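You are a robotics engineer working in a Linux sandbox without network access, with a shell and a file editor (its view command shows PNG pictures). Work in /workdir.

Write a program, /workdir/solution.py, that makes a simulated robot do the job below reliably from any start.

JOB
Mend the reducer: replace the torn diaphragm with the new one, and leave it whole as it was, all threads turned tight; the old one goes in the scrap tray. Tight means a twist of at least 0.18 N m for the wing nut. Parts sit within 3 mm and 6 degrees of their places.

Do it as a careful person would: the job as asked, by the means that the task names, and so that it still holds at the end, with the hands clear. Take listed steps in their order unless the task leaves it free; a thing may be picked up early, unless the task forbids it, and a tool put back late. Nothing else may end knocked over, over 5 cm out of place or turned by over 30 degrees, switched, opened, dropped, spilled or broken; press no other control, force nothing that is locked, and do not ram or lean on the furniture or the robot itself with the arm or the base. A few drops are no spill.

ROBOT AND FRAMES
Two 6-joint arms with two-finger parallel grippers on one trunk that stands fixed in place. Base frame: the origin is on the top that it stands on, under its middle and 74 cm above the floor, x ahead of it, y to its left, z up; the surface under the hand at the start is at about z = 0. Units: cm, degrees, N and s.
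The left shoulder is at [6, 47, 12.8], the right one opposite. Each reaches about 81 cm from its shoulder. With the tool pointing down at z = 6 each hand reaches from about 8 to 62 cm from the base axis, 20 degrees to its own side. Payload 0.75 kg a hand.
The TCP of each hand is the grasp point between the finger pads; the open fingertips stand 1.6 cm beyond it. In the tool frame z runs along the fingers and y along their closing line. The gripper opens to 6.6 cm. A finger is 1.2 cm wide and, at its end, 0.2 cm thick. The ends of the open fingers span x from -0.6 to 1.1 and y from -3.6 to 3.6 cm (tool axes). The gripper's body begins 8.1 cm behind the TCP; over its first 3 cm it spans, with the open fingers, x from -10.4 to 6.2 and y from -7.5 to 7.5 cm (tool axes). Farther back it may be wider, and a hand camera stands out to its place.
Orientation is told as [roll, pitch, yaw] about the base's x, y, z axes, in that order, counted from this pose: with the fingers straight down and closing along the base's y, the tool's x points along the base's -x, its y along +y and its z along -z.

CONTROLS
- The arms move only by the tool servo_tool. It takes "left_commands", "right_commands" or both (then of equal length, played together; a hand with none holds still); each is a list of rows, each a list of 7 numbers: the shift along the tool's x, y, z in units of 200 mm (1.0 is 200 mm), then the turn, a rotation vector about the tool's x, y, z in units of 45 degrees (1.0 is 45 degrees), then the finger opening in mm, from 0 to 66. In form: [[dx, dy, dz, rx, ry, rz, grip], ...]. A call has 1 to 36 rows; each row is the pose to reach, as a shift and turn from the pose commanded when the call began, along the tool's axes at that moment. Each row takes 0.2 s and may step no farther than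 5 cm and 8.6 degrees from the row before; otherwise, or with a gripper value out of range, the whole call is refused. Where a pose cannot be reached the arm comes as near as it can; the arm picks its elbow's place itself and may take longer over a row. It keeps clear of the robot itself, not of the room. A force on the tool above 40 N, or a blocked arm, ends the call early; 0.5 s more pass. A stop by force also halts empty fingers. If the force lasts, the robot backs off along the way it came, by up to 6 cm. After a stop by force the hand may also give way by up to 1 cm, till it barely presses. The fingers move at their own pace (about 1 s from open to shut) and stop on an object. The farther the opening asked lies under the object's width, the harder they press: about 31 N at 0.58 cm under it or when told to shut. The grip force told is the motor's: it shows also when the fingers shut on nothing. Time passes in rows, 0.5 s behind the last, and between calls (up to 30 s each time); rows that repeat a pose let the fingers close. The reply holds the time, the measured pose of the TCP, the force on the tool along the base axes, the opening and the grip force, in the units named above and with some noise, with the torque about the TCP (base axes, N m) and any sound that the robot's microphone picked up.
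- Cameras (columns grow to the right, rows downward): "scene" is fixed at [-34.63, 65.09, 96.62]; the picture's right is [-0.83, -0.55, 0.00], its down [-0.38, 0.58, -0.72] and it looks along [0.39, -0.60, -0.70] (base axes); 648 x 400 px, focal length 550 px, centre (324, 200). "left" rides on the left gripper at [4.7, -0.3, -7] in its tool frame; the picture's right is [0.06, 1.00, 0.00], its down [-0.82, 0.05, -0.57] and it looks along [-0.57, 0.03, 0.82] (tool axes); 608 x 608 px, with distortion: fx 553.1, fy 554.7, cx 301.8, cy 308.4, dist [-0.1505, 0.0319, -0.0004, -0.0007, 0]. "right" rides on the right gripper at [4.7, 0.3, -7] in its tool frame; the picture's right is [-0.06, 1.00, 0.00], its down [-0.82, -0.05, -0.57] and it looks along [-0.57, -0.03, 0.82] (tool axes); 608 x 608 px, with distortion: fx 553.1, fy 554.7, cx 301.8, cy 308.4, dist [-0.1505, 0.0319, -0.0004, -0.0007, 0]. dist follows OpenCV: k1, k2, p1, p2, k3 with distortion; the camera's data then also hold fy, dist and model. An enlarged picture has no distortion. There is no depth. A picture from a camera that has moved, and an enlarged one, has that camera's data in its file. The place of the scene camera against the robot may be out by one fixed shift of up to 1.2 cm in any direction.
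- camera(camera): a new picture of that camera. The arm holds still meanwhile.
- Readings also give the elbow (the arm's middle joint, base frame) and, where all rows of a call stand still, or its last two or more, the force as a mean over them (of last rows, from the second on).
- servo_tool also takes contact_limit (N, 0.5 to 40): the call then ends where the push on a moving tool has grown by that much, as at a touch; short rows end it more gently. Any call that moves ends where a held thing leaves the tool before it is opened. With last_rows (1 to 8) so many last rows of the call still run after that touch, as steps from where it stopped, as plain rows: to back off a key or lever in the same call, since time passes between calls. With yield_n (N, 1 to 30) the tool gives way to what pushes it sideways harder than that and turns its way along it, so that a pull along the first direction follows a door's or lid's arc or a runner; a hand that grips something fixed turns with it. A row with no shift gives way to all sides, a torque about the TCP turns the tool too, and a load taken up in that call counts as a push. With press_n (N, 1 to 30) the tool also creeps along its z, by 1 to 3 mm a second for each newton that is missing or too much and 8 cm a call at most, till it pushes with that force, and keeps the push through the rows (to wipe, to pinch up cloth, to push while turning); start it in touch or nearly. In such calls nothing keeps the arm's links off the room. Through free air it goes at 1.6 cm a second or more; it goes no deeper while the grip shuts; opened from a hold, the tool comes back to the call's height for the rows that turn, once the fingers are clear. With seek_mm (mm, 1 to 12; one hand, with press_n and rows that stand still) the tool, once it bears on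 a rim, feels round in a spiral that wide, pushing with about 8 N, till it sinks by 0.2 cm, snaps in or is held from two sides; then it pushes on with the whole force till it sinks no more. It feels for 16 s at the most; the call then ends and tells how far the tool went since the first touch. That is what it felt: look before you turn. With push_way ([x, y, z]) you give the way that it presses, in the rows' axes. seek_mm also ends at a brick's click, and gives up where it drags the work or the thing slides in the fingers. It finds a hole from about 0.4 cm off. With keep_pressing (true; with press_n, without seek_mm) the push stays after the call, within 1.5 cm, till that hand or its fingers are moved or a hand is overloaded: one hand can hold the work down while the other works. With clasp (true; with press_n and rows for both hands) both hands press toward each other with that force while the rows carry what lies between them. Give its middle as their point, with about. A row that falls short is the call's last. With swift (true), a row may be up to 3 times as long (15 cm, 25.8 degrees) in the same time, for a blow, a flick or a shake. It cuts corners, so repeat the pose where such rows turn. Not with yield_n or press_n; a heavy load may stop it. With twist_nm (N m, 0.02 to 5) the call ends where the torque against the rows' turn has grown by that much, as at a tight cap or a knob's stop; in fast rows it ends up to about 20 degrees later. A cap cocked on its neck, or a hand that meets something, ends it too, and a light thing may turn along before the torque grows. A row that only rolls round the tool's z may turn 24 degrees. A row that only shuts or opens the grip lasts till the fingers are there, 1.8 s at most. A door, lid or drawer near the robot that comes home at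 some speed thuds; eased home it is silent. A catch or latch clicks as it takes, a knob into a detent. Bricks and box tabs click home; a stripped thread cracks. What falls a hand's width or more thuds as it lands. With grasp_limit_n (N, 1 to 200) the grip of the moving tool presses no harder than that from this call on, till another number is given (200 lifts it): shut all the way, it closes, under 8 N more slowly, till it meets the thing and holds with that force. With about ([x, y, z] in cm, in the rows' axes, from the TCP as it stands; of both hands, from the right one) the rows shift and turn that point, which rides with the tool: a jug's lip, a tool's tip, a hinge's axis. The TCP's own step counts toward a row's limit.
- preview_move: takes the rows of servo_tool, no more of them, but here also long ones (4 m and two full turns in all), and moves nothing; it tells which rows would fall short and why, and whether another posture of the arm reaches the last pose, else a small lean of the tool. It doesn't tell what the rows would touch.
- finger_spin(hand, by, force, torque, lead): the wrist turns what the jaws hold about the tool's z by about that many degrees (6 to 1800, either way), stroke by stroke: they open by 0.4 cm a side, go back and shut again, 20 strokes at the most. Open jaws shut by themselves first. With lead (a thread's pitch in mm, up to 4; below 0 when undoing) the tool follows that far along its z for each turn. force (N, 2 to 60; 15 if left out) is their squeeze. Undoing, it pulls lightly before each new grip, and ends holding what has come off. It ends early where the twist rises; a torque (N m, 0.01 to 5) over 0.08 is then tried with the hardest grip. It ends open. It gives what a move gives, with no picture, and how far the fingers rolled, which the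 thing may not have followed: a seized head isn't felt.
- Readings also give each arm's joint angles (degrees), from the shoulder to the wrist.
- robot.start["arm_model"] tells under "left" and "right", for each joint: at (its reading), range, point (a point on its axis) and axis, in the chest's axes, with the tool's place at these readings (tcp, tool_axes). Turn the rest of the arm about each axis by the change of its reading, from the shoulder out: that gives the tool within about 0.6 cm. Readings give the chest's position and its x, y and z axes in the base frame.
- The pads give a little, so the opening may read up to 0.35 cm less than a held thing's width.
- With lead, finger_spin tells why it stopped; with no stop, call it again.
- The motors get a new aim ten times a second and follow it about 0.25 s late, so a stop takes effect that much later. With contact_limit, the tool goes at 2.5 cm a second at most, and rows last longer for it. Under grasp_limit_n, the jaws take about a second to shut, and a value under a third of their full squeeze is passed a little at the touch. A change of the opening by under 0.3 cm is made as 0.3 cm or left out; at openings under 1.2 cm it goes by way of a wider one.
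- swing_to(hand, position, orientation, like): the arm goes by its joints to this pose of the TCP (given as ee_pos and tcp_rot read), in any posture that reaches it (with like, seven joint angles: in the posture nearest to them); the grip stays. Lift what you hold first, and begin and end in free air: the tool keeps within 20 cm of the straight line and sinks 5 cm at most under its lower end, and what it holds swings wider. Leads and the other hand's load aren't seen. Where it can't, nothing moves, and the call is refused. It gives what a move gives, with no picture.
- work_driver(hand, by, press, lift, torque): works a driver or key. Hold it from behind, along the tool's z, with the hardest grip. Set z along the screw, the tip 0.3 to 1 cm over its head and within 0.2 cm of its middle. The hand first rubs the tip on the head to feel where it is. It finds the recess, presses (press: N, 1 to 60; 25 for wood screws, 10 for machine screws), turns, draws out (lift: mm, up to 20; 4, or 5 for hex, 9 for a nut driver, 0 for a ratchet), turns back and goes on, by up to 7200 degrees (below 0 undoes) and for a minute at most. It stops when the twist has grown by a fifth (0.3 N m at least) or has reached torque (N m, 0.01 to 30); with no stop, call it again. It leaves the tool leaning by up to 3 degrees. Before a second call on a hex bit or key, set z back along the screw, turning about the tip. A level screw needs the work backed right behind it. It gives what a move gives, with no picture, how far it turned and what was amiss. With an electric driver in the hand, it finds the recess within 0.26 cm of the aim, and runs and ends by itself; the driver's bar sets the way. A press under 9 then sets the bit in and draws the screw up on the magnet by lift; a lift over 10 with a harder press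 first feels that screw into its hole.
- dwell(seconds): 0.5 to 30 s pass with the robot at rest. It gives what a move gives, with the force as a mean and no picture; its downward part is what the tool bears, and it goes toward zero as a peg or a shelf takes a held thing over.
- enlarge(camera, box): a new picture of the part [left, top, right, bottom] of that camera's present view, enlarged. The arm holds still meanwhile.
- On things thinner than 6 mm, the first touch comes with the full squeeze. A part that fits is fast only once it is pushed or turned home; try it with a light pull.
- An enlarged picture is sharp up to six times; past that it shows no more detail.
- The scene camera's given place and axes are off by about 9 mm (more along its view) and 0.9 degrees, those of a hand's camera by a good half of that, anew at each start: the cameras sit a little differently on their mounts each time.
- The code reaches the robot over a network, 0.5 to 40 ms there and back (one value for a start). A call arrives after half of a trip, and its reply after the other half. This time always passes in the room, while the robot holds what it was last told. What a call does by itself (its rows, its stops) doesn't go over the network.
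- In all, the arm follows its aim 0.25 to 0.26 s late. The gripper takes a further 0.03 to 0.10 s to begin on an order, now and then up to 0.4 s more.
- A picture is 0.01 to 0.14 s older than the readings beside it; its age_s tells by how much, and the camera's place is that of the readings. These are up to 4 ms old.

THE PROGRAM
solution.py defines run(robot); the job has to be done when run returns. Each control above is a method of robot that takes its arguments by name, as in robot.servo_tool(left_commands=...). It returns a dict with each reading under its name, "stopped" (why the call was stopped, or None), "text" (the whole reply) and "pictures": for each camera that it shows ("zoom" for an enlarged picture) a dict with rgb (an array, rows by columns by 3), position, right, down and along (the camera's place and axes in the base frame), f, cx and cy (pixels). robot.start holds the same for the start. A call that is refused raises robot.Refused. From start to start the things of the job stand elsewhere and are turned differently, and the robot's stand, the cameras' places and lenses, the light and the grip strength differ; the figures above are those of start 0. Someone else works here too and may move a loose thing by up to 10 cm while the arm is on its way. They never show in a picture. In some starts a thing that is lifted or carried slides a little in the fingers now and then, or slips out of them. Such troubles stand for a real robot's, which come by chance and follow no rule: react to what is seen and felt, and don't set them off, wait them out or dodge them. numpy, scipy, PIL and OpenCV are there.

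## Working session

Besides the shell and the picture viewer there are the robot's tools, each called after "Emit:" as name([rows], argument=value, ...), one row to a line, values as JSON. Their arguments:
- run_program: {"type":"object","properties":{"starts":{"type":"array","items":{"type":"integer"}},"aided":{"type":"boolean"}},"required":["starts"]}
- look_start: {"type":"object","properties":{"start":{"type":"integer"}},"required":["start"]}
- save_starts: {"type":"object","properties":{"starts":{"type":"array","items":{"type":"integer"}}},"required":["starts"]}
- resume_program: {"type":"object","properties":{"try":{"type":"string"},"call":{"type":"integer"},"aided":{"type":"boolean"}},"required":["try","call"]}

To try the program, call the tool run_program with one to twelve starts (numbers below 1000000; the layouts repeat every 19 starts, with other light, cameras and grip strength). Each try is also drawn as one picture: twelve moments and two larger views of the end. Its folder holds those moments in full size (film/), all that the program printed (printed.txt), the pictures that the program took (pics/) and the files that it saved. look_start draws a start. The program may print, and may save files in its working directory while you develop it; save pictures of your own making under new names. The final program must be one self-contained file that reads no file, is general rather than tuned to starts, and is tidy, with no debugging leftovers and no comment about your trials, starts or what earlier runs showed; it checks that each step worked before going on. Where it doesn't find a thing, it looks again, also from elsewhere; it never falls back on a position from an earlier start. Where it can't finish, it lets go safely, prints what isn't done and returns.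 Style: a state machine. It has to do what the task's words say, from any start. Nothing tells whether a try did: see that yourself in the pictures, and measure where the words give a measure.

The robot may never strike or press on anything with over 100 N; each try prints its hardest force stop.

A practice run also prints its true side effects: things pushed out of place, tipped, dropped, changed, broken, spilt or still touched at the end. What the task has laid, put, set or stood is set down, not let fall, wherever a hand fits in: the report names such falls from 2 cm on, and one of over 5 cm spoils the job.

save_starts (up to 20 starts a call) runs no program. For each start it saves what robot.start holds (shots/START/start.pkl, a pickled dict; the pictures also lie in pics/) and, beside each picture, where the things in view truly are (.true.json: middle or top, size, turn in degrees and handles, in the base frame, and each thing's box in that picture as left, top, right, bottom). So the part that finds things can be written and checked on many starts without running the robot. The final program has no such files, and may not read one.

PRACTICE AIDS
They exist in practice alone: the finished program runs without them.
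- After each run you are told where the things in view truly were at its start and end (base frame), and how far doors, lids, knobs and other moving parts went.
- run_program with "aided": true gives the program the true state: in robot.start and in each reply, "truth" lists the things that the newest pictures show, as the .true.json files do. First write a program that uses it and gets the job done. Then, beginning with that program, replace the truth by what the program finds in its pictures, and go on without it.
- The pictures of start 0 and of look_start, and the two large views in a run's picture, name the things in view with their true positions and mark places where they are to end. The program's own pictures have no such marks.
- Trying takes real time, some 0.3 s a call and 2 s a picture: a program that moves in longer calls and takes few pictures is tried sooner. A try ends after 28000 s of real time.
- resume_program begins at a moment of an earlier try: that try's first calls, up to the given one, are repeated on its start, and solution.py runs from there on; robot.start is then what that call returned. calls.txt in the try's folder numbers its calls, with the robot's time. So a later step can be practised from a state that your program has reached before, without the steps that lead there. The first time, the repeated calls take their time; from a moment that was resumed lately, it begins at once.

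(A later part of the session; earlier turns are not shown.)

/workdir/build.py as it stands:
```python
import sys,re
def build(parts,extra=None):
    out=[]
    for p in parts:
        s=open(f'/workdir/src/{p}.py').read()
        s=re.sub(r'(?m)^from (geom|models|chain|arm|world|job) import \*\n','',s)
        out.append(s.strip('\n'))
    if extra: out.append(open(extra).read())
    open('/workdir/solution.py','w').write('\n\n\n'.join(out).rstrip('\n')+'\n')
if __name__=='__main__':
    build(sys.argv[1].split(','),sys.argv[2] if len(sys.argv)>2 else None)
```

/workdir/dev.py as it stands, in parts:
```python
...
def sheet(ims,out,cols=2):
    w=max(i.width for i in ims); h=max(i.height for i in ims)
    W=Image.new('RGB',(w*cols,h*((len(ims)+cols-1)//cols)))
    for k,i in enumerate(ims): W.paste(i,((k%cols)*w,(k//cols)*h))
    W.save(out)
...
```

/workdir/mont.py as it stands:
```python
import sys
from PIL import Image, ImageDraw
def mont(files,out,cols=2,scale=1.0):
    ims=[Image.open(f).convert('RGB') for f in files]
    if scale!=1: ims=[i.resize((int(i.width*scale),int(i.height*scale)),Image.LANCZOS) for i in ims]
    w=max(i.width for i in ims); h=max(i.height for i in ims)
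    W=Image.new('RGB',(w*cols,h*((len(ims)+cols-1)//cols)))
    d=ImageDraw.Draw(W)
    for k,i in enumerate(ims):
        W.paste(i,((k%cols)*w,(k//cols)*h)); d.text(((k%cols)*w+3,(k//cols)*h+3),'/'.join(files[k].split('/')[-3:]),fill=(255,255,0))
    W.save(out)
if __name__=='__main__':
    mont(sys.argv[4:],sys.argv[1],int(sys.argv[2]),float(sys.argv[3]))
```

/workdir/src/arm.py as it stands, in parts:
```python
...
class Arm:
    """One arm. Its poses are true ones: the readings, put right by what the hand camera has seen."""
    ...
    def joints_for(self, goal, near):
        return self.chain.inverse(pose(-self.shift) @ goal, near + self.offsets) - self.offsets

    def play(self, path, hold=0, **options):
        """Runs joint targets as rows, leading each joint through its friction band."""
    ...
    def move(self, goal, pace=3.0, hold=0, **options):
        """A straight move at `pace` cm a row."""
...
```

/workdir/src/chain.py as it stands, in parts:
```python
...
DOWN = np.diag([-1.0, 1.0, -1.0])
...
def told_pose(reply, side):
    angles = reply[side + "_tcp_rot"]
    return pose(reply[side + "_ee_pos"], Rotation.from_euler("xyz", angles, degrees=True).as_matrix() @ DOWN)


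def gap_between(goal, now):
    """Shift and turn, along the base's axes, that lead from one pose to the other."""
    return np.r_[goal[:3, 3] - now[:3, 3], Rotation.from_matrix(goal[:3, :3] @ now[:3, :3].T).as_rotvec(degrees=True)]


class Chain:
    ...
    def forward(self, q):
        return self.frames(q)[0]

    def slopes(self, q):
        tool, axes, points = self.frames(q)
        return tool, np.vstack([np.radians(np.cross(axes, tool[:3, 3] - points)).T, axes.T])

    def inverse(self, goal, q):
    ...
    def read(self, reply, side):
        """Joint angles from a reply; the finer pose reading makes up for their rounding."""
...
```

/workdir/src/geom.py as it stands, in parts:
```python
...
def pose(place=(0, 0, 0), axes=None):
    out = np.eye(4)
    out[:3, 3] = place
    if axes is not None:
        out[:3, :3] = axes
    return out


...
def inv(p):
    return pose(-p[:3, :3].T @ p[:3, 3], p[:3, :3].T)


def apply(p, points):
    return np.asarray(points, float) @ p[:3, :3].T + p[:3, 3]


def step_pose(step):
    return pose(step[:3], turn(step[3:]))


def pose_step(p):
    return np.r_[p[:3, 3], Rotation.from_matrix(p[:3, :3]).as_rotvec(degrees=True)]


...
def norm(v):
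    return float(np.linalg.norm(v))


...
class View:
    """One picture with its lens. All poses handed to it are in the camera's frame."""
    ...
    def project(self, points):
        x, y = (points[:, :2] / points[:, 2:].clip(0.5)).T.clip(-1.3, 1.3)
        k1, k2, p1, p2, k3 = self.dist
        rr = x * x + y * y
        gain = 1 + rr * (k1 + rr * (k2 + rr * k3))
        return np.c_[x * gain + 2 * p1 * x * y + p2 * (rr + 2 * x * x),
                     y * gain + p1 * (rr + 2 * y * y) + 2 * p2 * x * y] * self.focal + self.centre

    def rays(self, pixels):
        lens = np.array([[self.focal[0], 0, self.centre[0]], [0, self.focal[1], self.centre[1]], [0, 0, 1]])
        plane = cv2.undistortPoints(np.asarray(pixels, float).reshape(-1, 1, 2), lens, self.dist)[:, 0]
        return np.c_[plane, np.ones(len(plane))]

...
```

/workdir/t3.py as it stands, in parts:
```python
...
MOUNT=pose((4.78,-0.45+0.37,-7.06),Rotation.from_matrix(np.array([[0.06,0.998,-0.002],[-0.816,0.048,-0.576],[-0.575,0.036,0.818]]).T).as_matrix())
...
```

Emit:
run_program(starts=[12,4])

```text
start 12: the program ran to its end; ended at 112 s after 112 calls; force stops 0; side effects: none; picture: runs/007_start12/film.png
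truly, at the start (base frame, cm): new diaphragm middle [13.7, 29.5, 1.1], turned 57.0 degrees; reducer cover middle [14.5, 14.0, 7.1], turned -90.0 degrees; wing nut middle [14.5, 20.6, 6.5], turned -90.0 degrees; wing nut middle [14.5, 7.4, 6.5], turned -90.0 degrees; scrap top [14.5, -17.0, 0.4], turned -90.0 degrees; scrap tray middle [14.5, -17.0, 1.4], turned -90.0 degrees; leaflet middle [40.1, 3.9, 13.3], turned -79.0 degrees
truly, at the end (base frame, cm): new diaphragm middle [13.7, 29.5, 1.1], turned 57.0 degrees; reducer cover middle [14.5, 14.0, 7.1], turned -90.0 degrees; wing nut middle [14.5, 20.6, 6.5], turned -90.0 degrees; wing nut middle [14.5, 7.4, 6.5], turned -90.0 degrees; scrap top [14.5, -17.0, 0.4], turned -90.0 degrees; scrap tray middle [14.5, -17.0, 1.4], turned -90.0 degrees; leaflet middle [40.1, 3.9, 13.3], turned -79.0 degrees
] [0.15 0.08 -0.13|0.4] [-0.10 -0.05 0.08|0.1] [-0.03 0.04 0.10|0.2] [0.08 0.02 0.09|0.3] [-0.09 -0.05 0.13|0.1] [0.12 0.06 -0.02|0.6] [-0.03 0.02 -0.10|0.4] [0.08 -0.13 0.15|0.3]
 [14.57  5.16 14.07] [-0.01 -0.07 0.05|0.1] [-0.07 0.15 -0.30|0.6] [0.04 -0.05 -0.05|0.2] [-0.11 -0.01 0.01|0.3] [0.03 0.06 -0.01|0.4] [-0.03 -0.02 0.02|0.2]
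 [14.57  5.16 13.07] [0.04 0.04 -0.15|0.3] [0.04 0.06 -0.01|0.3] [-0.04 -0.01 0.17|0.3] [0.08 -0.05 0.20|0.4] [-0.02 0.05 0.04|0.6] [-0.03 -0.05 -0.10|0.7] [0.04 0.04 -0.17|0.8] [-0.07 0.01 -0.04|0.6]
 [14.31  5.35 13.16] [0.06 0.04 0.18|0.5] [-0.03 -0.09 0.07|0.4] [0.08 0.07 -0.14|0.4] [-0.05 0.04 -0.10|0.4] [0.00 0.04 -0.02|0.4] [0.05 -0.02 0.06|0.4]
 [20. 28. 12.] [-0.07 -0.22 -0.26|0.5] [0.12 -0.05 0.21|1.2] [-0.01 0.08 -0.18|0.6] [0.06 0.00 0.12|0.7] [-0.01 0.07 -0.12|1.3] [-0.01 -0.03 0.15|1.3] [0.00 -0.07 -0.08|1.1] [0.03 0.04 0.11|0.9]
 [20. 28. 11.] [-0.10 0.04 -0.07|0.3] [0.01 0.02 0.07|0.5]
 [19.89 28.12 11.07] [-0.00 -0.02 -0.11|0.9] [-0.03 0.04 0.13|0.6] [-0.00 0.01 -0.12|1.1] [0.03 -0.02 0.15|0.6] [0.03 -0.03 -0.15|1.1] [0.04 -0.03 0.18|0.7] [-0.05 0.08 -0.16|1.0] [0.04 -0.04 0.08|0.7]
 [19.89 28.12 10.07] [0.04 0.11 -0.04|0.3] [0.02 0.09 -0.02|0.6] [0.02 -0.01 0.13|0.7] [-0.03 -0.11 -0.08|1.3] [-0.07 -0.01 0.17|1.0] [-0.04 0.01 -0.22|1.3] [0.09 -0.03 0.17|0.8] [-0.03 -0.10 -0.06|1.3]
 [19.95 28.12 10.18] [0.02 -0.02 0.15|0.6] [0.06 -0.01 -0.21|0.7] [-0.08 -0.14 0.11|0.9] [0.04 0.07 -0.05|1.0] [-0.07 0.02 -0.07|0.6] [0.08 0.07 -0.06|1.0] [-0.03 -0.09 0.11|1.0] [0.04 0.03 -0.08|0.9] [-0.01 0.13 -0.20|1.0]
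 [22. -3. 14.] [-0.07 -0.06 0.68|1.2] [-0.06 0.17 0.67|0.2] [-0.03 -0.05 -0.11|0.6] [0.03 0.07 -0.21|0.9] [-0.06 0.03 -0.17|0.9] [0.04 -0.12 -0.04|0.6] [0.04 0.04 0.07|0.9] [-0.08 -0.09 0.05|0.6]
 [22. -3. 13.] [0.04 0.11 -0.17|0.6] [0.04 0.06 -0.02|0.4] [-0.03 -0.11 0.31|0.3] [0.16 0.18 -0.14|0.6] [-0.18 -0.03 0.05|0.6] [0.09 -0.13 0.04|0.4] [-0.08 0.05 -0.28|0.5] [0.16 -0.03 0.24|0.4]
 [21.85 -3.03 12.9 ] [-0.00 0.12 -0.10|0.4] [-0.13 0.01 0.07|0.4] [0.09 -0.05 0.22|0.4] [-0.17 -0.06 0.15|0.4] [0.11 0.12 -0.04|0.4] [-0.11 0.04 -0.07|0.5] [0.05 0.02 -0.10|0.3] [-0.06 -0.05 -0.07|0.3]
 [21.85 -3.03 11.9 ] [-0.07 0.03 -0.36|0.5] [0.08 0.10 -0.16|0.7] [-0.14 0.01 0.04|0.6] [0.03 -0.12 0.32|0.4] [0.08 0.01 -0.00|0.4] [-0.00 0.05 -0.06|0.5] [-0.04 0.04 0.02|0.5] [0.00 0.03 0.01|0.5]
 [21.97 -3.02 11.85] [-0.02 -0.05 0.02|0.4] [0.14 0.03 -0.08|0.4] [-0.08 -0.03 -0.11|0.5] [-0.01 0.01 -0.09|0.5] [0.01 0.04 -0.06|0.4]

start 4: the program ran to its end; ended at 120 s after 115 calls; force stops 0; side effects: none; picture: runs/007_start4/film.png
truly, at the start (base frame, cm): new diaphragm middle [11.9, 25.6, 1.1], turned -103.0 degrees; reducer cover middle [29.5, 9.0, 7.1], turned -90.0 degrees; wing nut middle [29.5, 15.6, 6.5], turned -90.0 degrees; wing nut middle [29.5, 2.4, 6.5], turned -90.0 degrees; scrap top [29.5, -22.0, 0.4], turned -90.0 degrees; leaflet middle [51.6, 3.3, 13.3], turned -99.0 degrees; scrap tray middle [29.5, -22.0, 1.4], turned -90.0 degrees
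truly, at the end (base frame, cm): new diaphragm middle [11.9, 25.6, 1.1], turned -103.0 degrees; reducer cover middle [29.5, 9.0, 7.1], turned -90.0 degrees; scrap tray middle [29.5, -22.0, 1.4], turned -90.0 degrees; leaflet middle [51.6, 3.3, 13.3], turned -99.0 degrees
.4] [-0.05 -0.07 0.17|0.3] [0.09 0.07 -0.11|0.4] [-0.10 -0.12 0.09|0.4] [0.07 0.08 -0.10|0.7] [-0.07 0.06 -0.13|0.6]
 [14.57  5.16 14.07] [-0.01 -0.07 0.12|0.4] [0.13 -0.05 -0.02|0.4] [-0.07 -0.01 -0.03|0.5] [0.10 0.06 -0.02|0.5] [-0.15 0.01 -0.01|0.6] [0.12 -0.09 0.16|0.3] [-0.17 0.09 -0.09|0.7] [0.09 0.03 0.03|0.3]
 [14.57  5.16 13.07] [-0.16 -0.09 -0.17|0.4] [0.04 0.06 0.10|0.6] [-0.11 -0.03 0.14|0.5] [0.06 -0.04 0.09|0.7] [-0.02 0.03 -0.08|0.7] [-0.07 -0.06 0.15|0.6] [0.12 0.06 -0.07|0.9] [-0.14 0.00 -0.09|0.7]
 [14.31  5.35 13.16] [-0.06 0.06 0.02|0.7] [0.04 -0.08 0.05|0.8] [-0.05 -0.06 -0.06|0.9] [0.13 0.01 -0.07|1.2] [-0.13 -0.02 -0.10|0.9] [0.10 0.06 -0.11|1.2] [-0.10 0.03 -0.03|0.9] [0.07 0.03 0.01|0.9] [0.13 -0.03 0.11|0.9]
 [20. 28. 12.] [0.07 0.03 -0.40|0.7] [0.03 -0.07 0.22|1.0] [0.01 -0.04 -0.16|0.5] [-0.06 0.07 0.05|0.5] [-0.08 0.06 -0.01|0.6] [-0.04 -0.02 -0.08|0.6] [0.08 -0.17 0.13|0.6] [0.09 -0.11 0.22|0.7]
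 [20. 28. 11.] [0.01 0.08 0.12|0.4] [0.04 -0.07 -0.12|0.9] [-0.10 0.06 0.21|0.7] [0.05 0.10 -0.29|1.1] [0.02 -0.17 0.24|0.8] [0.01 0.13 -0.20|1.0] [-0.07 -0.04 0.14|0.8] [0.08 0.01 -0.22|1.0]
 [19.89 28.12 11.07] [-0.10 -0.02 -0.11|1.1] [0.09 -0.12 0.32|0.9] [-0.06 -0.03 -0.07|0.9] [-0.01 0.01 0.01|1.2]
 [19.89 28.12 10.07] [-0.06 0.02 0.01|0.3] [0.12 0.01 0.12|0.4] [-0.08 -0.04 -0.20|1.1] [-0.03 0.08 0.11|0.5] [-0.05 0.08 -0.19|0.8] [0.06 -0.06 0.13|0.5] [0.01 0.02 -0.06|0.6]
 [19.95 28.12 10.18] [0.03 0.05 0.02|0.7] [-0.12 0.00 -0.05|1.1] [0.10 -0.06 0.12|0.6] [0.06 -0.05 0.09|0.5] [-0.06 0.05 -0.03|0.3] [-0.00 -0.10 0.09|0.5] [-0.02 0.00 0.01|0.4] [-0.08 0.10 -0.07|0.3]
 [22. -3. 14.] [-0.02 -0.00 0.26|0.2] [0.02 0.04 0.05|0.2] [-0.04 0.03 0.01|0.2] [0.08 0.02 -0.01|0.5] [-0.06 -0.05 0.08|0.4] [0.03 0.09 -0.10|0.2] [-0.04 -0.13 0.21|0.6] [0.16 0.04 0.02|0.2]
 [22. -3. 13.] [-0.35 0.07 -0.10|0.4] [0.10 0.14 -0.07|0.5] [-0.18 -0.13 0.14|0.5] [0.24 0.06 0.01|0.7] [-0.19 0.02 -0.19|0.6] [0.24 0.04 0.06|0.8] [-0.27 -0.04 -0.12|0.5] [0.12 -0.00 0.23|0.6]
 [21.85 -3.03 12.9 ] [0.10 0.07 -0.09|0.8] [-0.28 -0.09 -0.09|0.3] [0.19 -0.01 0.11|0.9] [-0.10 -0.05 -0.09|0.6] [0.11 0.06 -0.14|0.8] [-0.11 -0.02 -0.05|0.7] [0.13 -0.00 -0.03|0.8] [-0.15 -0.05 -0.12|0.7]
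 [21.85 -3.03 11.9 ] [0.02 -0.00 -0.32|0.4] [0.02 -0.06 0.20|0.5] [0.05 -0.19 0.17|0.7] [0.02 -0.04 0.20|0.6] [-0.04 0.09 0.06|0.5] [0.03 -0.09 0.31|0.6] [0.02 -0.09 0.26|0.6] [-0.05 0.12 -0.18|0.5]
 [21.97 -3.02 11.85] [0.14 -0.07 0.08|0.7] [0.02 -0.02 -0.05|0.6] [-0.03 0.08 -0.13|0.6]
```

```bash
cd /workdir; cat > e1.py <<'EOF'
import pickle
def run(robot):
    side='left'; ch=Chain(robot.start,side); S={'cmd':told_pose(robot.start,side)}; log=[]
    def send(poses,tag=''):
        rows=[]
        for T in poses:
            s=pose_step(inv(S['cmd'])@T); rows.append([*map(float,s[:3]/20),*map(float,s[3:]/45),66.])
        r=robot.servo_tool(left_commands=rows); S['cmd']=poses[-1]
        q=ch.read(r,side); qc=ch.inverse(poses[-1],q); log.append((tag,qc,q,r)); return q,qc,r
    def line(T,n):
        s=pose_step(inv(S['cmd'])@T); return send([S['cmd']@step_pose(s*k/n) for k in range(1,n+1)])
    line(pose((16,30,26),DOWN),6)
    T0=pose((14.5,7.4,14),DOWN)
    q,qc,r=line(T0,12)
    q0=ch.inverse(T0,q)
    for j,st in enumerate([0.04,0.1,0.07,0.07,0.07]):
        for a in list(range(0,16))+list(range(15,-16,-1))+list(range(-15,16))+[14,12,14,8,8,8,15,15,0,0,0]:
            d=np.zeros(6); d[j]=a*st
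            send([ch.forward(q0+d)]*2,f'j{j}')
    pickle.dump((q0,log),open('log.pkl','wb'))
EOF
python3 build.py geom,chain e1.py
cat > plot.py <<'EOF'
import numpy as np
from PIL import Image, ImageDraw
COL=[(220,0,0),(0,150,0),(0,0,230),(200,130,0),(170,0,170),(0,160,160),(0,0,0),(120,120,120)]
def plot(series,title='',size=(640,300),xs=None,line=True):
    im=Image.new('RGB',size,'white'); d=ImageDraw.Draw(im)
    xs=xs or [np.arange(len(s)) for s in series]
    lo,hi=min(np.min(s) for s in series),max(np.max(s) for s in series); x0,x1=min(np.min(x) for x in xs),max(np.max(x) for x in xs)
    X=lambda x:45+(x-x0)/(x1-x0+1e-9)*(size[0]-55); Y=lambda y:size[1]-18-(y-lo)/(hi-lo+1e-9)*(size[1]-34)
    def ticks(a,b):
        st=10**np.floor(np.log10((b-a+1e-9)/2)); st=st*(5 if (b-a)/st>25 else 2 if (b-a)/st>12 else 1); return np.arange(np.ceil(a/st)*st,b+1e-9,st)
    for y in ticks(lo,hi): d.line([45,Y(y),size[0],Y(y)],fill=(225,225,225)); d.text((2,Y(y)-5),f'{y:.3g}',fill='black')
    for x in ticks(x0,x1): d.line([X(x),14,X(x),size[1]-16],fill=(235,235,235)); d.text((X(x)-6,size[1]-13),f'{x:.4g}',fill='black')
    for k,(x,s) in enumerate(zip(xs,series)):
        p=[(X(a),Y(b)) for a,b in zip(x,s)]
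        if line: d.line(p,fill=COL[k%8])
        for a,b in p: d.rectangle([a-1,b-1,a+1,b+1],fill=COL[k%8])
    d.text((50,1),title,fill='black'); return im
EOF
```

```text
(no output)
```

Emit:
run_program(starts=[12])

```text
start 12: the program ran to its end; ended at 406 s after 447 calls; force stops 0; side effects: none; picture: runs/008_start12/film.png
truly, at the start (base frame, cm): new diaphragm middle [13.7, 29.5, 1.1], turned 57.0 degrees; reducer cover middle [14.5, 14.0, 7.1], turned -90.0 degrees; wing nut middle [14.5, 20.6, 6.5], turned -90.0 degrees; wing nut middle [14.5, 7.4, 6.5], turned -90.0 degrees; scrap top [14.5, -17.0, 0.4], turned -90.0 degrees; scrap tray middle [14.5, -17.0, 1.4], turned -90.0 degrees; leaflet middle [40.1, 3.9, 13.3], turned -79.0 degrees
truly, at the end (base frame, cm): new diaphragm middle [13.7, 29.5, 1.1], turned 57.0 degrees; reducer cover middle [14.5, 14.0, 7.1], turned -90.0 degrees; wing nut middle [14.5, 20.6, 6.5], turned -90.0 degrees; wing nut middle [14.5, 7.4, 6.5], turned -90.0 degrees; scrap top [14.5, -17.0, 0.4], turned -90.0 degrees; leaflet middle [40.1, 3.9, 13.3], turned -79.0 degrees; scrap tray middle [14.5, -17.0, 1.4], turned -90.0 degrees
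```

```bash
cd /workdir; cat > t6.py <<'EOF'
from dev import *
from plot import *
q0,log=pickle.load(open('runs/008_start12/log.pkl','rb'))
ims=[]
for j in range(5):
    L=[l for l in log if l[0]==f'j{j}']; Q=np.array([l[2]-q0 for l in L]); C=np.array([l[1]-q0 for l in L])
    ims.append(plot([*Q[:,:5].T,C[:,j]*0+C[:,j]],f'joint {j}: red green blue orange purple = q0..q4, teal=cmd',(800,330)))
L=[l for l in log if l[0]=='j1']; F=np.array([l[3]['left_mean force'] for l in L]); ims.append(plot(list(F.T),'F j1',(800,330)))
sheet(ims,'tmp/m.png',2)
EOF
python3 t6.py
```

```text
Traceback (most recent call last):
  File "/workdir/t6.py", line 8, in <module>
    L=[l for l in log if l[0]=='j1']; F=np.array([l[3]['left_mean force'] for l in L]); ims.append(plot(list(F.T),'F j1',(800,330)))
                                                  ~~~~^^^^^^^^^^^^^^^^^^^
KeyError: 'left_mean force'
```

View /workdir/tmp/m.png

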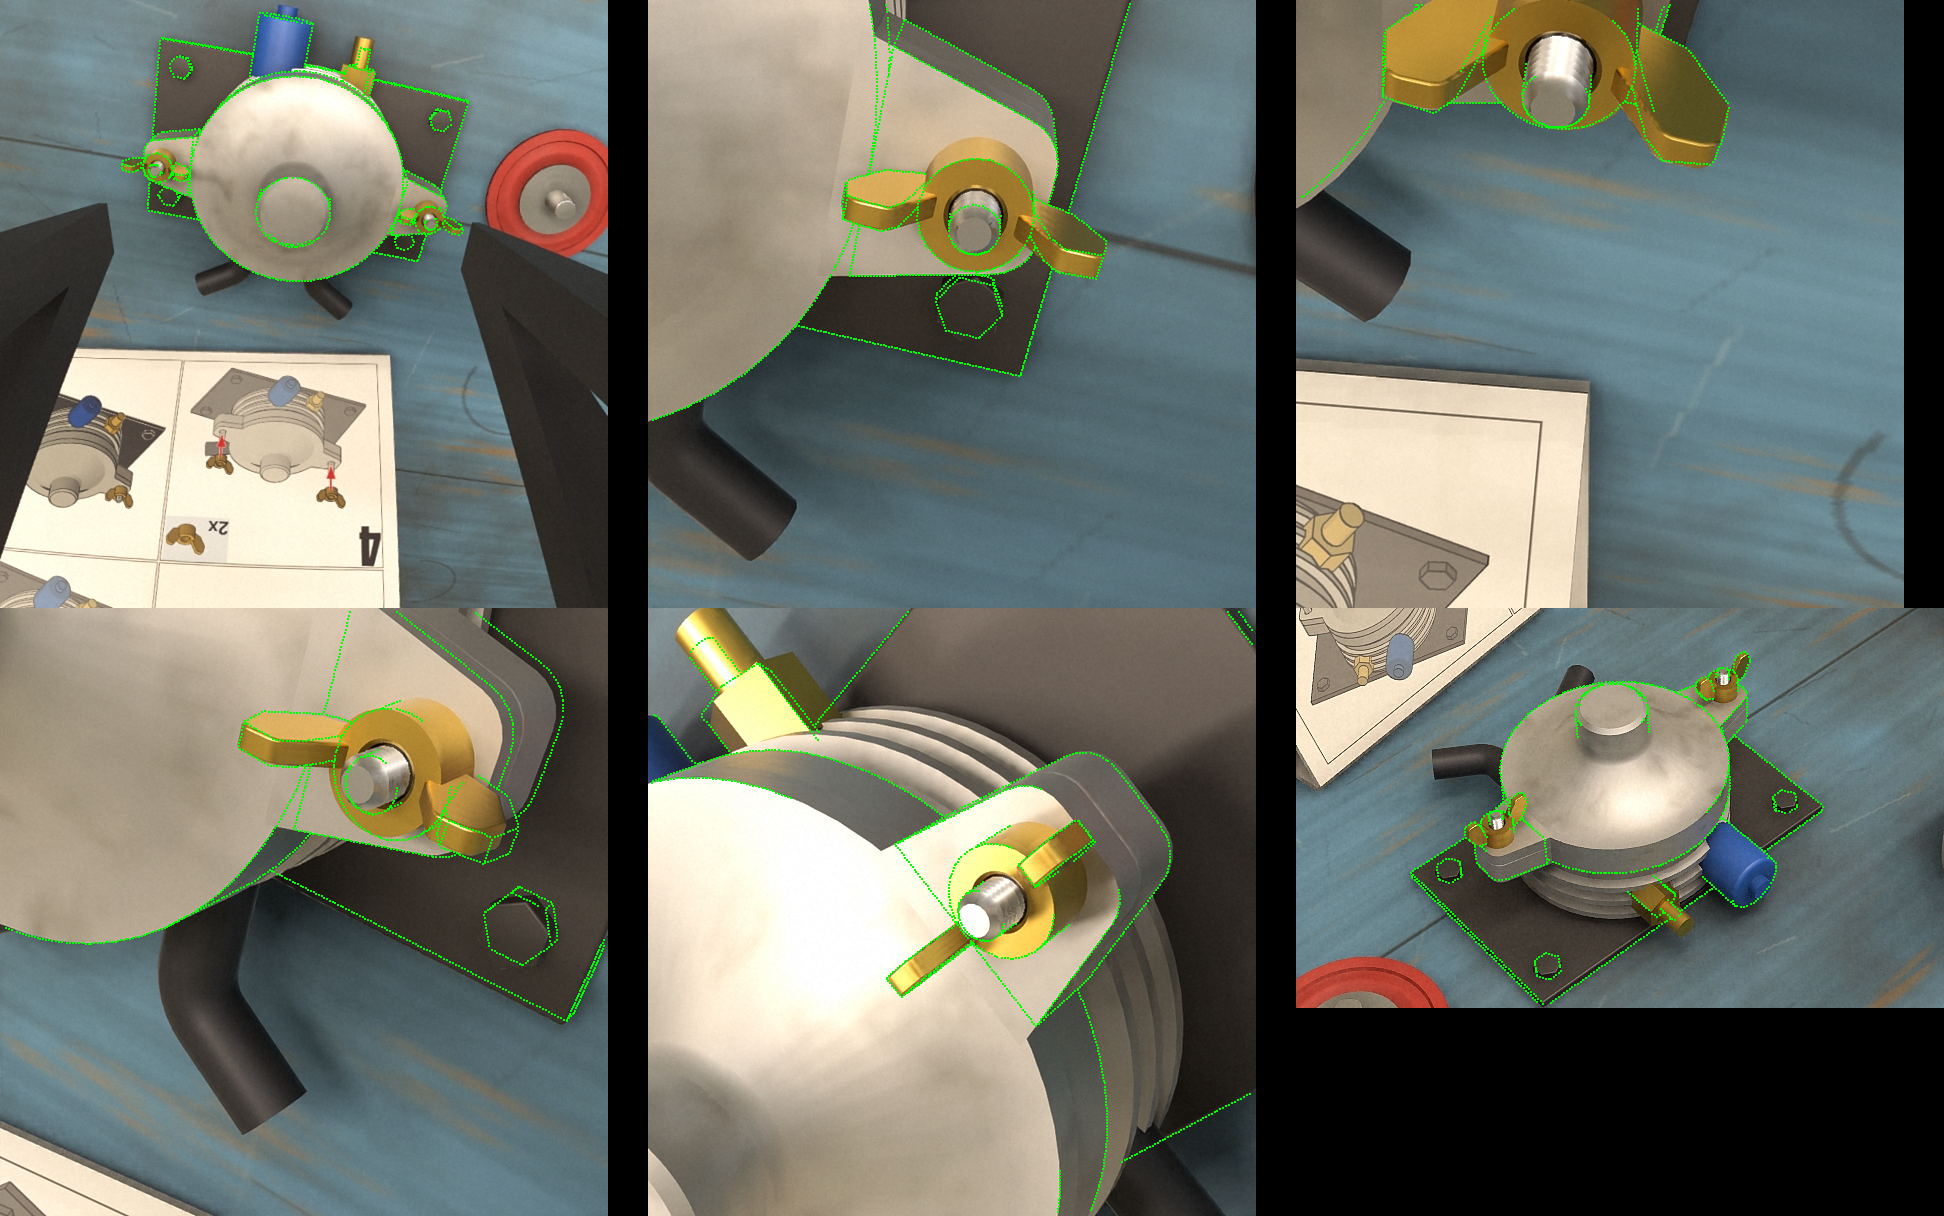

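```bash
cd /workdir; sed -i "s/left_mean force/left_contact_force/" t6.py; python3 t6.py
```

```text
(no output)
```

View /workdir/tmp/m.png

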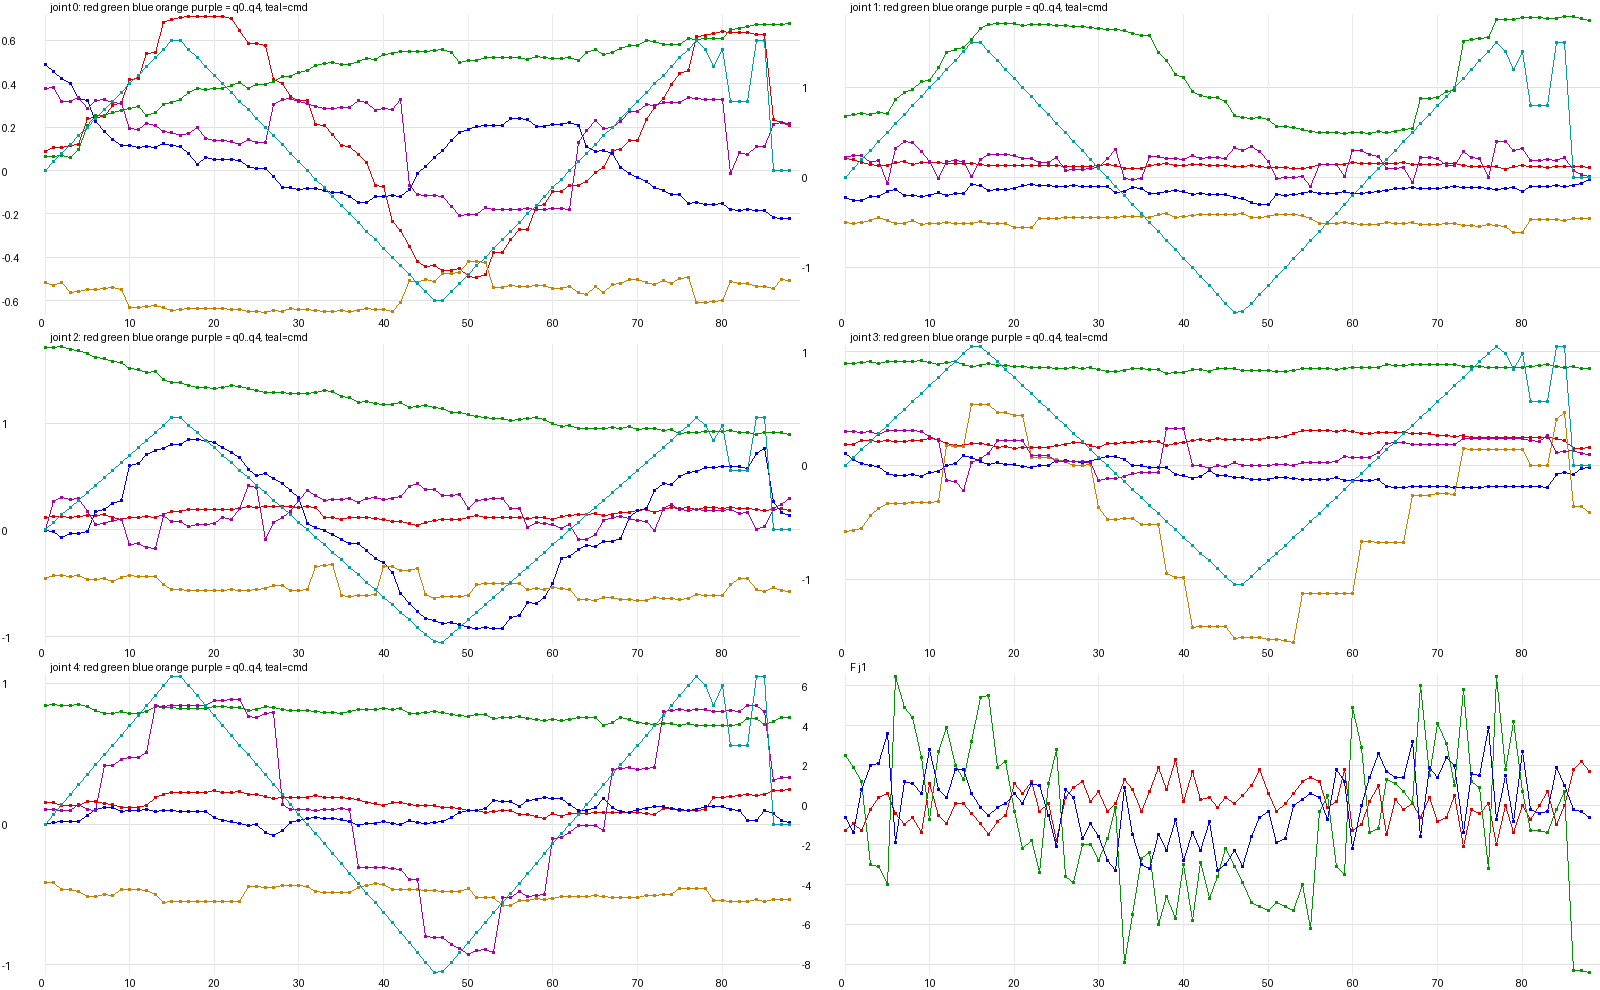

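```bash
cd /workdir; sed -i "s/send(\[ch.forward(q0+d)\]\*2,f'j{j}')/send([ch.forward(q0+d)@flat(0,0,0,2.0),ch.forward(q0+d)],f'j{j}')/" e1.py; python3 build.py geom,chain e1.py
```

```text
(no output)
```

Emit:
run_program(starts=[12])

```text
start 12: the program ran to its end; ended at 411 s after 447 calls; force stops 0; side effects: none; picture: runs/009_start12/film.png
truly, at the start (base frame, cm): new diaphragm middle [13.7, 29.5, 1.1], turned 57.0 degrees; reducer cover middle [14.5, 14.0, 7.1], turned -90.0 degrees; wing nut middle [14.5, 20.6, 6.5], turned -90.0 degrees; wing nut middle [14.5, 7.4, 6.5], turned -90.0 degrees; scrap top [14.5, -17.0, 0.4], turned -90.0 degrees; scrap tray middle [14.5, -17.0, 1.4], turned -90.0 degrees; leaflet middle [40.1, 3.9, 13.3], turned -79.0 degrees
truly, at the end (base frame, cm): new diaphragm middle [13.7, 29.5, 1.1], turned 57.0 degrees; reducer cover middle [14.5, 14.0, 7.1], turned -90.0 degrees; wing nut middle [14.5, 20.6, 6.5], turned -90.0 degrees; wing nut middle [14.5, 7.4, 6.5], turned -90.0 degrees; scrap top [14.5, -17.0, 0.4], turned -90.0 degrees; leaflet middle [40.1, 3.9, 13.3], turned -79.0 degrees; scrap tray middle [14.5, -17.0, 1.4], turned -90.0 degrees
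```

```bash
cd /workdir; sed -i "s/008_start12/009_start12/" t6.py; python3 t6.py
```

```text
(no output)
```

View /workdir/tmp/m.png

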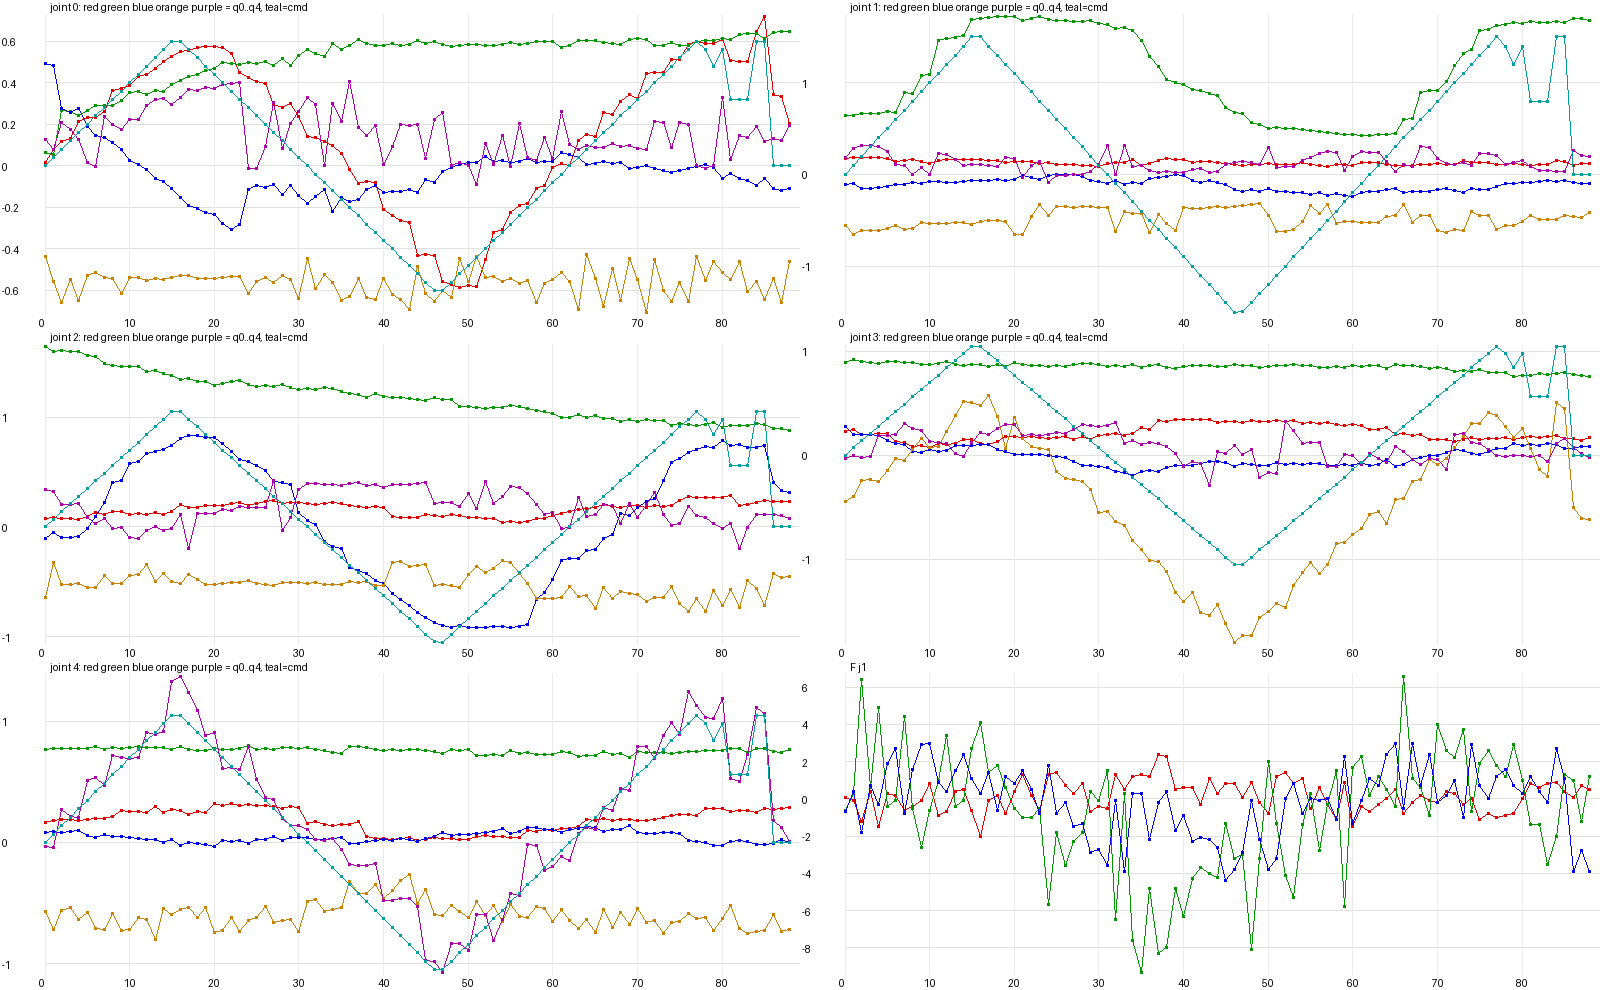

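```bash
cd /workdir; cat > e1.py <<'EOF'
def run(robot):
    global BAND
    np.set_printoptions(suppress=True,linewidth=200,precision=2)
    a=Arm(robot,'left'); rng=np.random.default_rng(1)
    a.move(pose((16,30,26),DOWN))
    BAND=np.array([0.14,0.65,0.28,0.04,0.04,0.1])
    def wig(q): return [q+[0,0,0,0,0,1.5],q]
    def full(G): a.play(wig(a.joints_for(G,a.q)))
    def full_nowig(G): a.play([a.joints_for(G,a.q)],1)
    def wrist(G,gain=1.0,w=True):
        e=gap_between(G,a.tool); J=a.chain.slopes(a.q)[1]; used=[3,4]+([1] if abs(e[2])>0.12 else [])
        d=np.zeros(6); d[used]=gain*np.linalg.lstsq(J[:3,used],e[:3],rcond=None)[0]
        if 1 not in used: d[1]=0
        a.lead_save=a.lead.copy()
        a.play(wig(a.q+d) if w else [a.q+d]*2)
    def wrist7(G): wrist(G,0.7)
    def wristn(G): wrist(G,1.0,False)
    for f in (full,full_nowig,wrist,wrist7,wristn):
        E=[];D=[];T=[]
        for c in ((14.5,3,15),(20,28,12),(22,0,15)):
            for k in range(3):
                G=pose(np.array(c)+rng.normal(size=3)*0.5,DOWN); a.move(pose((0,0,2))@G); a.move(G,pace=1,hold=1)
                e=[]
                for i in range(5):
                    e.append(norm(gap_between(G,a.tool)[:2])); f(G)
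                e.append(norm(gap_between(G,a.tool)[:2])); E.append(e); T.append(norm(gap_between(G,a.tool)[3:]))
                G2=pose((0,0,-0.5))@a.tool; G2[:2,3]=G[:2,3]; a.move(G2,pace=0.25,hold=0); g=gap_between(G2,a.tool); D.append((norm(g[:2]),g[2]))
        print(f.__name__,'rms',np.sqrt(np.mean(np.square(E),0)),'tilt',np.max(T).round(1),'descent',np.array(D).T)
EOF
python3 build.py geom,chain,arm e1.py
```

```text
(no output)
```

Emit:
run_program(starts=[12,7])

```text
start 12: the program ran to its end; ended at 360 s after 361 calls; force stops 0; side effects: none; picture: runs/010_start12/film.png
truly, at the start (base frame, cm): new diaphragm middle [13.7, 29.5, 1.1], turned 57.0 degrees; reducer cover middle [14.5, 14.0, 7.1], turned -90.0 degrees; wing nut middle [14.5, 20.6, 6.5], turned -90.0 degrees; wing nut middle [14.5, 7.4, 6.5], turned -90.0 degrees; scrap top [14.5, -17.0, 0.4], turned -90.0 degrees; scrap tray middle [14.5, -17.0, 1.4], turned -90.0 degrees; leaflet middle [40.1, 3.9, 13.3], turned -79.0 degrees
truly, at the end (base frame, cm): new diaphragm middle [13.7, 29.5, 1.1], turned 57.0 degrees; reducer cover middle [14.5, 14.0, 7.1], turned -90.0 degrees; wing nut middle [14.5, 20.6, 6.5], turned -90.0 degrees; wing nut middle [14.5, 7.4, 6.5], turned -90.0 degrees; scrap top [14.5, -17.0, 0.4], turned -90.0 degrees; leaflet middle [40.1, 3.9, 13.3], turned -79.0 degrees; scrap tray middle [14.5, -17.0, 1.4], turned -90.0 degrees
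full rms [0.18 0.07 0.08 0.07 0.06 0.04] tilt 0.4 descent [[ 0.14  0.07  0.07  0.07  0.1   0.16  0.09  0.05  0.04]
 [-0.21 -0.21 -0.18 -0.04 -0.14 -0.2  -0.2  -0.35 -0.17]]
full_nowig rms [0.16 0.1  0.06 0.06 0.07 0.06] tilt 0.5 descent [[ 0.06  0.07  0.06  0.05  0.16  0.06  0.03  0.06  0.13]
 [-0.11  0.01 -0.23 -0.09 -0.21  0.1  -0.26 -0.2  -0.24]]
wrist rms [0.17 0.09 0.07 0.06 0.08 0.05] tilt 1.3 descent [[ 0.04  0.08  0.04  0.05  0.19  0.04  0.04  0.11  0.09]
 [-0.3  -0.28 -0.05 -0.02  0.05  0.02 -0.2  -0.17 -0.2 ]]
wrist7 rms [0.15 0.09 0.06 0.07 0.05 0.04] tilt 1.0 descent [[ 0.18  0.08  0.26  0.06  0.06  0.01  0.06  0.13  0.07]
 [ 0.09 -0.24  0.15 -0.13 -0.02  0.03  0.   -0.02 -0.23]]
wristn rms [0.18 0.1  0.08 0.05 0.05 0.06] tilt 0.8 descent [[ 0.16  0.11  0.08  0.04  0.04  0.05  0.03  0.1   0.11]
 [-0.35  0.06 -0.08 -0.03 -0.1   0.03  0.1   0.09 -0.02]]

start 7: the program ran to its end; ended at 367 s after 361 calls; force stops 0; side effects: none; picture: runs/010_start7/film.png
truly, at the start (base frame, cm): new diaphragm middle [15.2, 23.0, 1.1], turned 162.0 degrees; reducer cover middle [14.5, 4.0, 7.1], turned -90.0 degrees; wing nut middle [14.5, 10.6, 6.5], turned -90.0 degrees; wing nut middle [14.5, -2.6, 6.5], turned -90.0 degrees; scrap top [14.5, -27.0, 0.4], turned -90.0 degrees; leaflet middle [46.3, 9.2, 13.3], turned -96.0 degrees; scrap tray middle [14.5, -27.0, 1.4], turned -90.0 degrees
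truly, at the end (base frame, cm): new diaphragm middle [15.2, 23.0, 1.1], turned 162.0 degrees; reducer cover middle [14.5, 4.0, 7.1], turned -90.0 degrees; wing nut middle [14.5, 10.6, 6.5], turned -90.0 degrees; wing nut middle [14.5, -2.6, 6.5], turned -90.0 degrees; scrap top [14.5, -27.0, 0.4], turned -90.0 degrees; leaflet middle [46.3, 9.2, 13.3], turned -96.0 degrees; scrap tray middle [14.5, -27.0, 1.4], turned -90.0 degrees
full rms [0.19 0.13 0.12 0.07 0.11 0.1 ] tilt 0.4 descent [[ 0.14  0.11  0.06  0.22  0.06  0.09  0.09  0.03  0.12]
 [-0.43 -0.29 -0.07 -0.2  -0.08  0.14 -0.51  0.1  -0.03]]
full_nowig rms [0.16 0.14 0.09 0.08 0.11 0.1 ] tilt 0.4 descent [[ 0.04  0.05  0.12  0.05  0.16  0.25  0.11  0.04  0.11]
 [-0.06 -0.13 -0.38 -0.23 -0.08  0.05 -0.11  0.01 -0.34]]
wrist rms [0.18 0.16 0.08 0.05 0.06 0.06] tilt 1.3 descent [[ 0.05  0.1   0.14  0.12  0.13  0.09  0.06  0.08  0.05]
 [-0.26 -0.03  0.11 -0.16 -0.22  0.09 -0.15 -0.07 -0.07]]
wrist7 rms [0.18 0.11 0.09 0.09 0.07 0.07] tilt 1.3 descent [[ 0.24  0.06  0.2   0.04  0.04  0.06  0.17  0.02  0.01]
 [-0.43 -0.25  0.01 -0.02 -0.03 -0.01  0.03 -0.13 -0.2 ]]
wristn rms [0.15 0.1  0.07 0.06 0.1  0.07] tilt 1.1 descent [[ 0.11  0.29  0.08  0.09  0.04  0.06  0.2   0.16  0.11]
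 [-0.39 -0.18 -0.01 -0.12 -0.11 -0.09  0.2  -0.18 -0.16]]
```

```bash
cd /workdir; cat > t7.py <<'EOF'
from dev import *
from t3 import MOUNT
import t3
np.set_printoptions(suppress=True,linewidth=200,precision=3)
M=MOUNT@step_pose(np.array([-0.04,0.11,-0.55,0.44,0.22,-0.1])); print(M[:3,3])
M=pose((0,0,-0.25-(M[2,3]-MOUNT[2,3])))@M; print(M[:3,3])
L=pickle.load(open('runs/004_start12/log.pkl','rb'))
v=View(L['g30']['pictures']['left'])
def back(px,y): 
    r=M[:3,:3]@v.rays([px])[0]; return M[:3,3]+r*(y-M[1,3])/r[1]
# triangulate points/lines from the two openings
def proj(P): return v.project(apply(inv(M),[P]))[0]
obs={'A':[(-1,6.6,106,203),(1,6.6,472,222),(-1,2.99,206,207),(1,2.99,373,216)],'B':[(-1,6.6,113,251),(1,6.6,461,268),(-1,2.99,208,255),(1,2.99,368,263)],
'apex':[(-1,6.6,69,285),(1,6.6,502,306),(-1,2.99,180,291),(1,2.99,393,300)],'Aout':[(-1,6.6,98,202.5),(1,6.6,479,222.5),(-1,2.99,198,206.5),(1,2.99,380,216)]}
for k,o in obs.items():
    f=lambda x:np.concatenate([proj([x[0],x[1]+s*(g/2+x[3]),x[2]])-[u,w] for s,g,u,w in o])
    s=least_squares(f,[0,0,1,0]); print(k,s.x,s.fun.round(1))
lines={'Bline':('B',[(-1,2.99,118,604),(1,2.99,429,604),(-1,6.6,2,560),(1,6.6,519,470)]),'Aoutline':('Aout',[(-1,2.99,2,278),(1,2.99,605,323),(-1,6.6,2,232),(1,6.6,605,273)]),'Aline':('A',[(-1,2.99,60,345),(1,2.99,515,370),(-1,6.6,2,262),(1,6.6,605,313)])}
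for k,(n,o) in lines.items():
    x=least_squares(lambda x:np.concatenate([proj([x[0],x[1]+s*(g/2+x[3]),x[2]])-[u,w] for s,g,u,w in obs[n]]),[0,0,1,0]).x
    f=lambda p:np.concatenate([proj([x[0]+p[0]*t,x[1]+s*(g/2+x[3]+p[1]*t),x[2]-t])-[u,w] for (s,g,u,w),t in zip(o,p[2:])])
    s=least_squares(f,[0,0,2,2,2,2]); print(k,s.x,s.fun.round(1))
EOF
python3 t7.py; R=runs/005_start12; python3 mont.py tmp/m.png 3 0.7 $R/d{9,10,11,12,13}_left.png
```

```text
[ 5.004 -0.135 -7.573]
[ 5.004 -0.135 -7.31 ]
A [ 0.871 -0.029  1.638 -0.016] [-0.4 -0.6 -0.5  0.8  0.4 -0.2  0.4  0.1]
B [-0.135 -0.011  1.707  0.008] [-0.1 -0.7 -0.2  0.7  0.1 -0.2  0.1  0.3]
apex [ 0.205 -0.016 -0.045  0.192] [-0.4 -0.5 -0.5  0.6  0.5 -1.   0.4  0.9]
Aout [ 0.887 -0.036  1.611  0.112] [-0.5 -0.6 -0.5  0.6  0.5 -0.3  0.5  0.3]
Bline [-0.414  0.114  5.509  5.391  5.105  3.605] [-1.  -0.2 -1.4  0.2 -1.7 -0.5 -2.1  0.5]
Aoutline [0.192 0.475 3.659 4.137 1.828 2.404] [-0.4 -1.1 -0.6  1.2 -0.8 -2.7 -0.6  1.5]
Aline [0.201 0.101 5.259 5.318 3.191 3.934] [ 0.2  0.2  0.2 -0.2 -1.  -1.7 -0.8  1.2]
```

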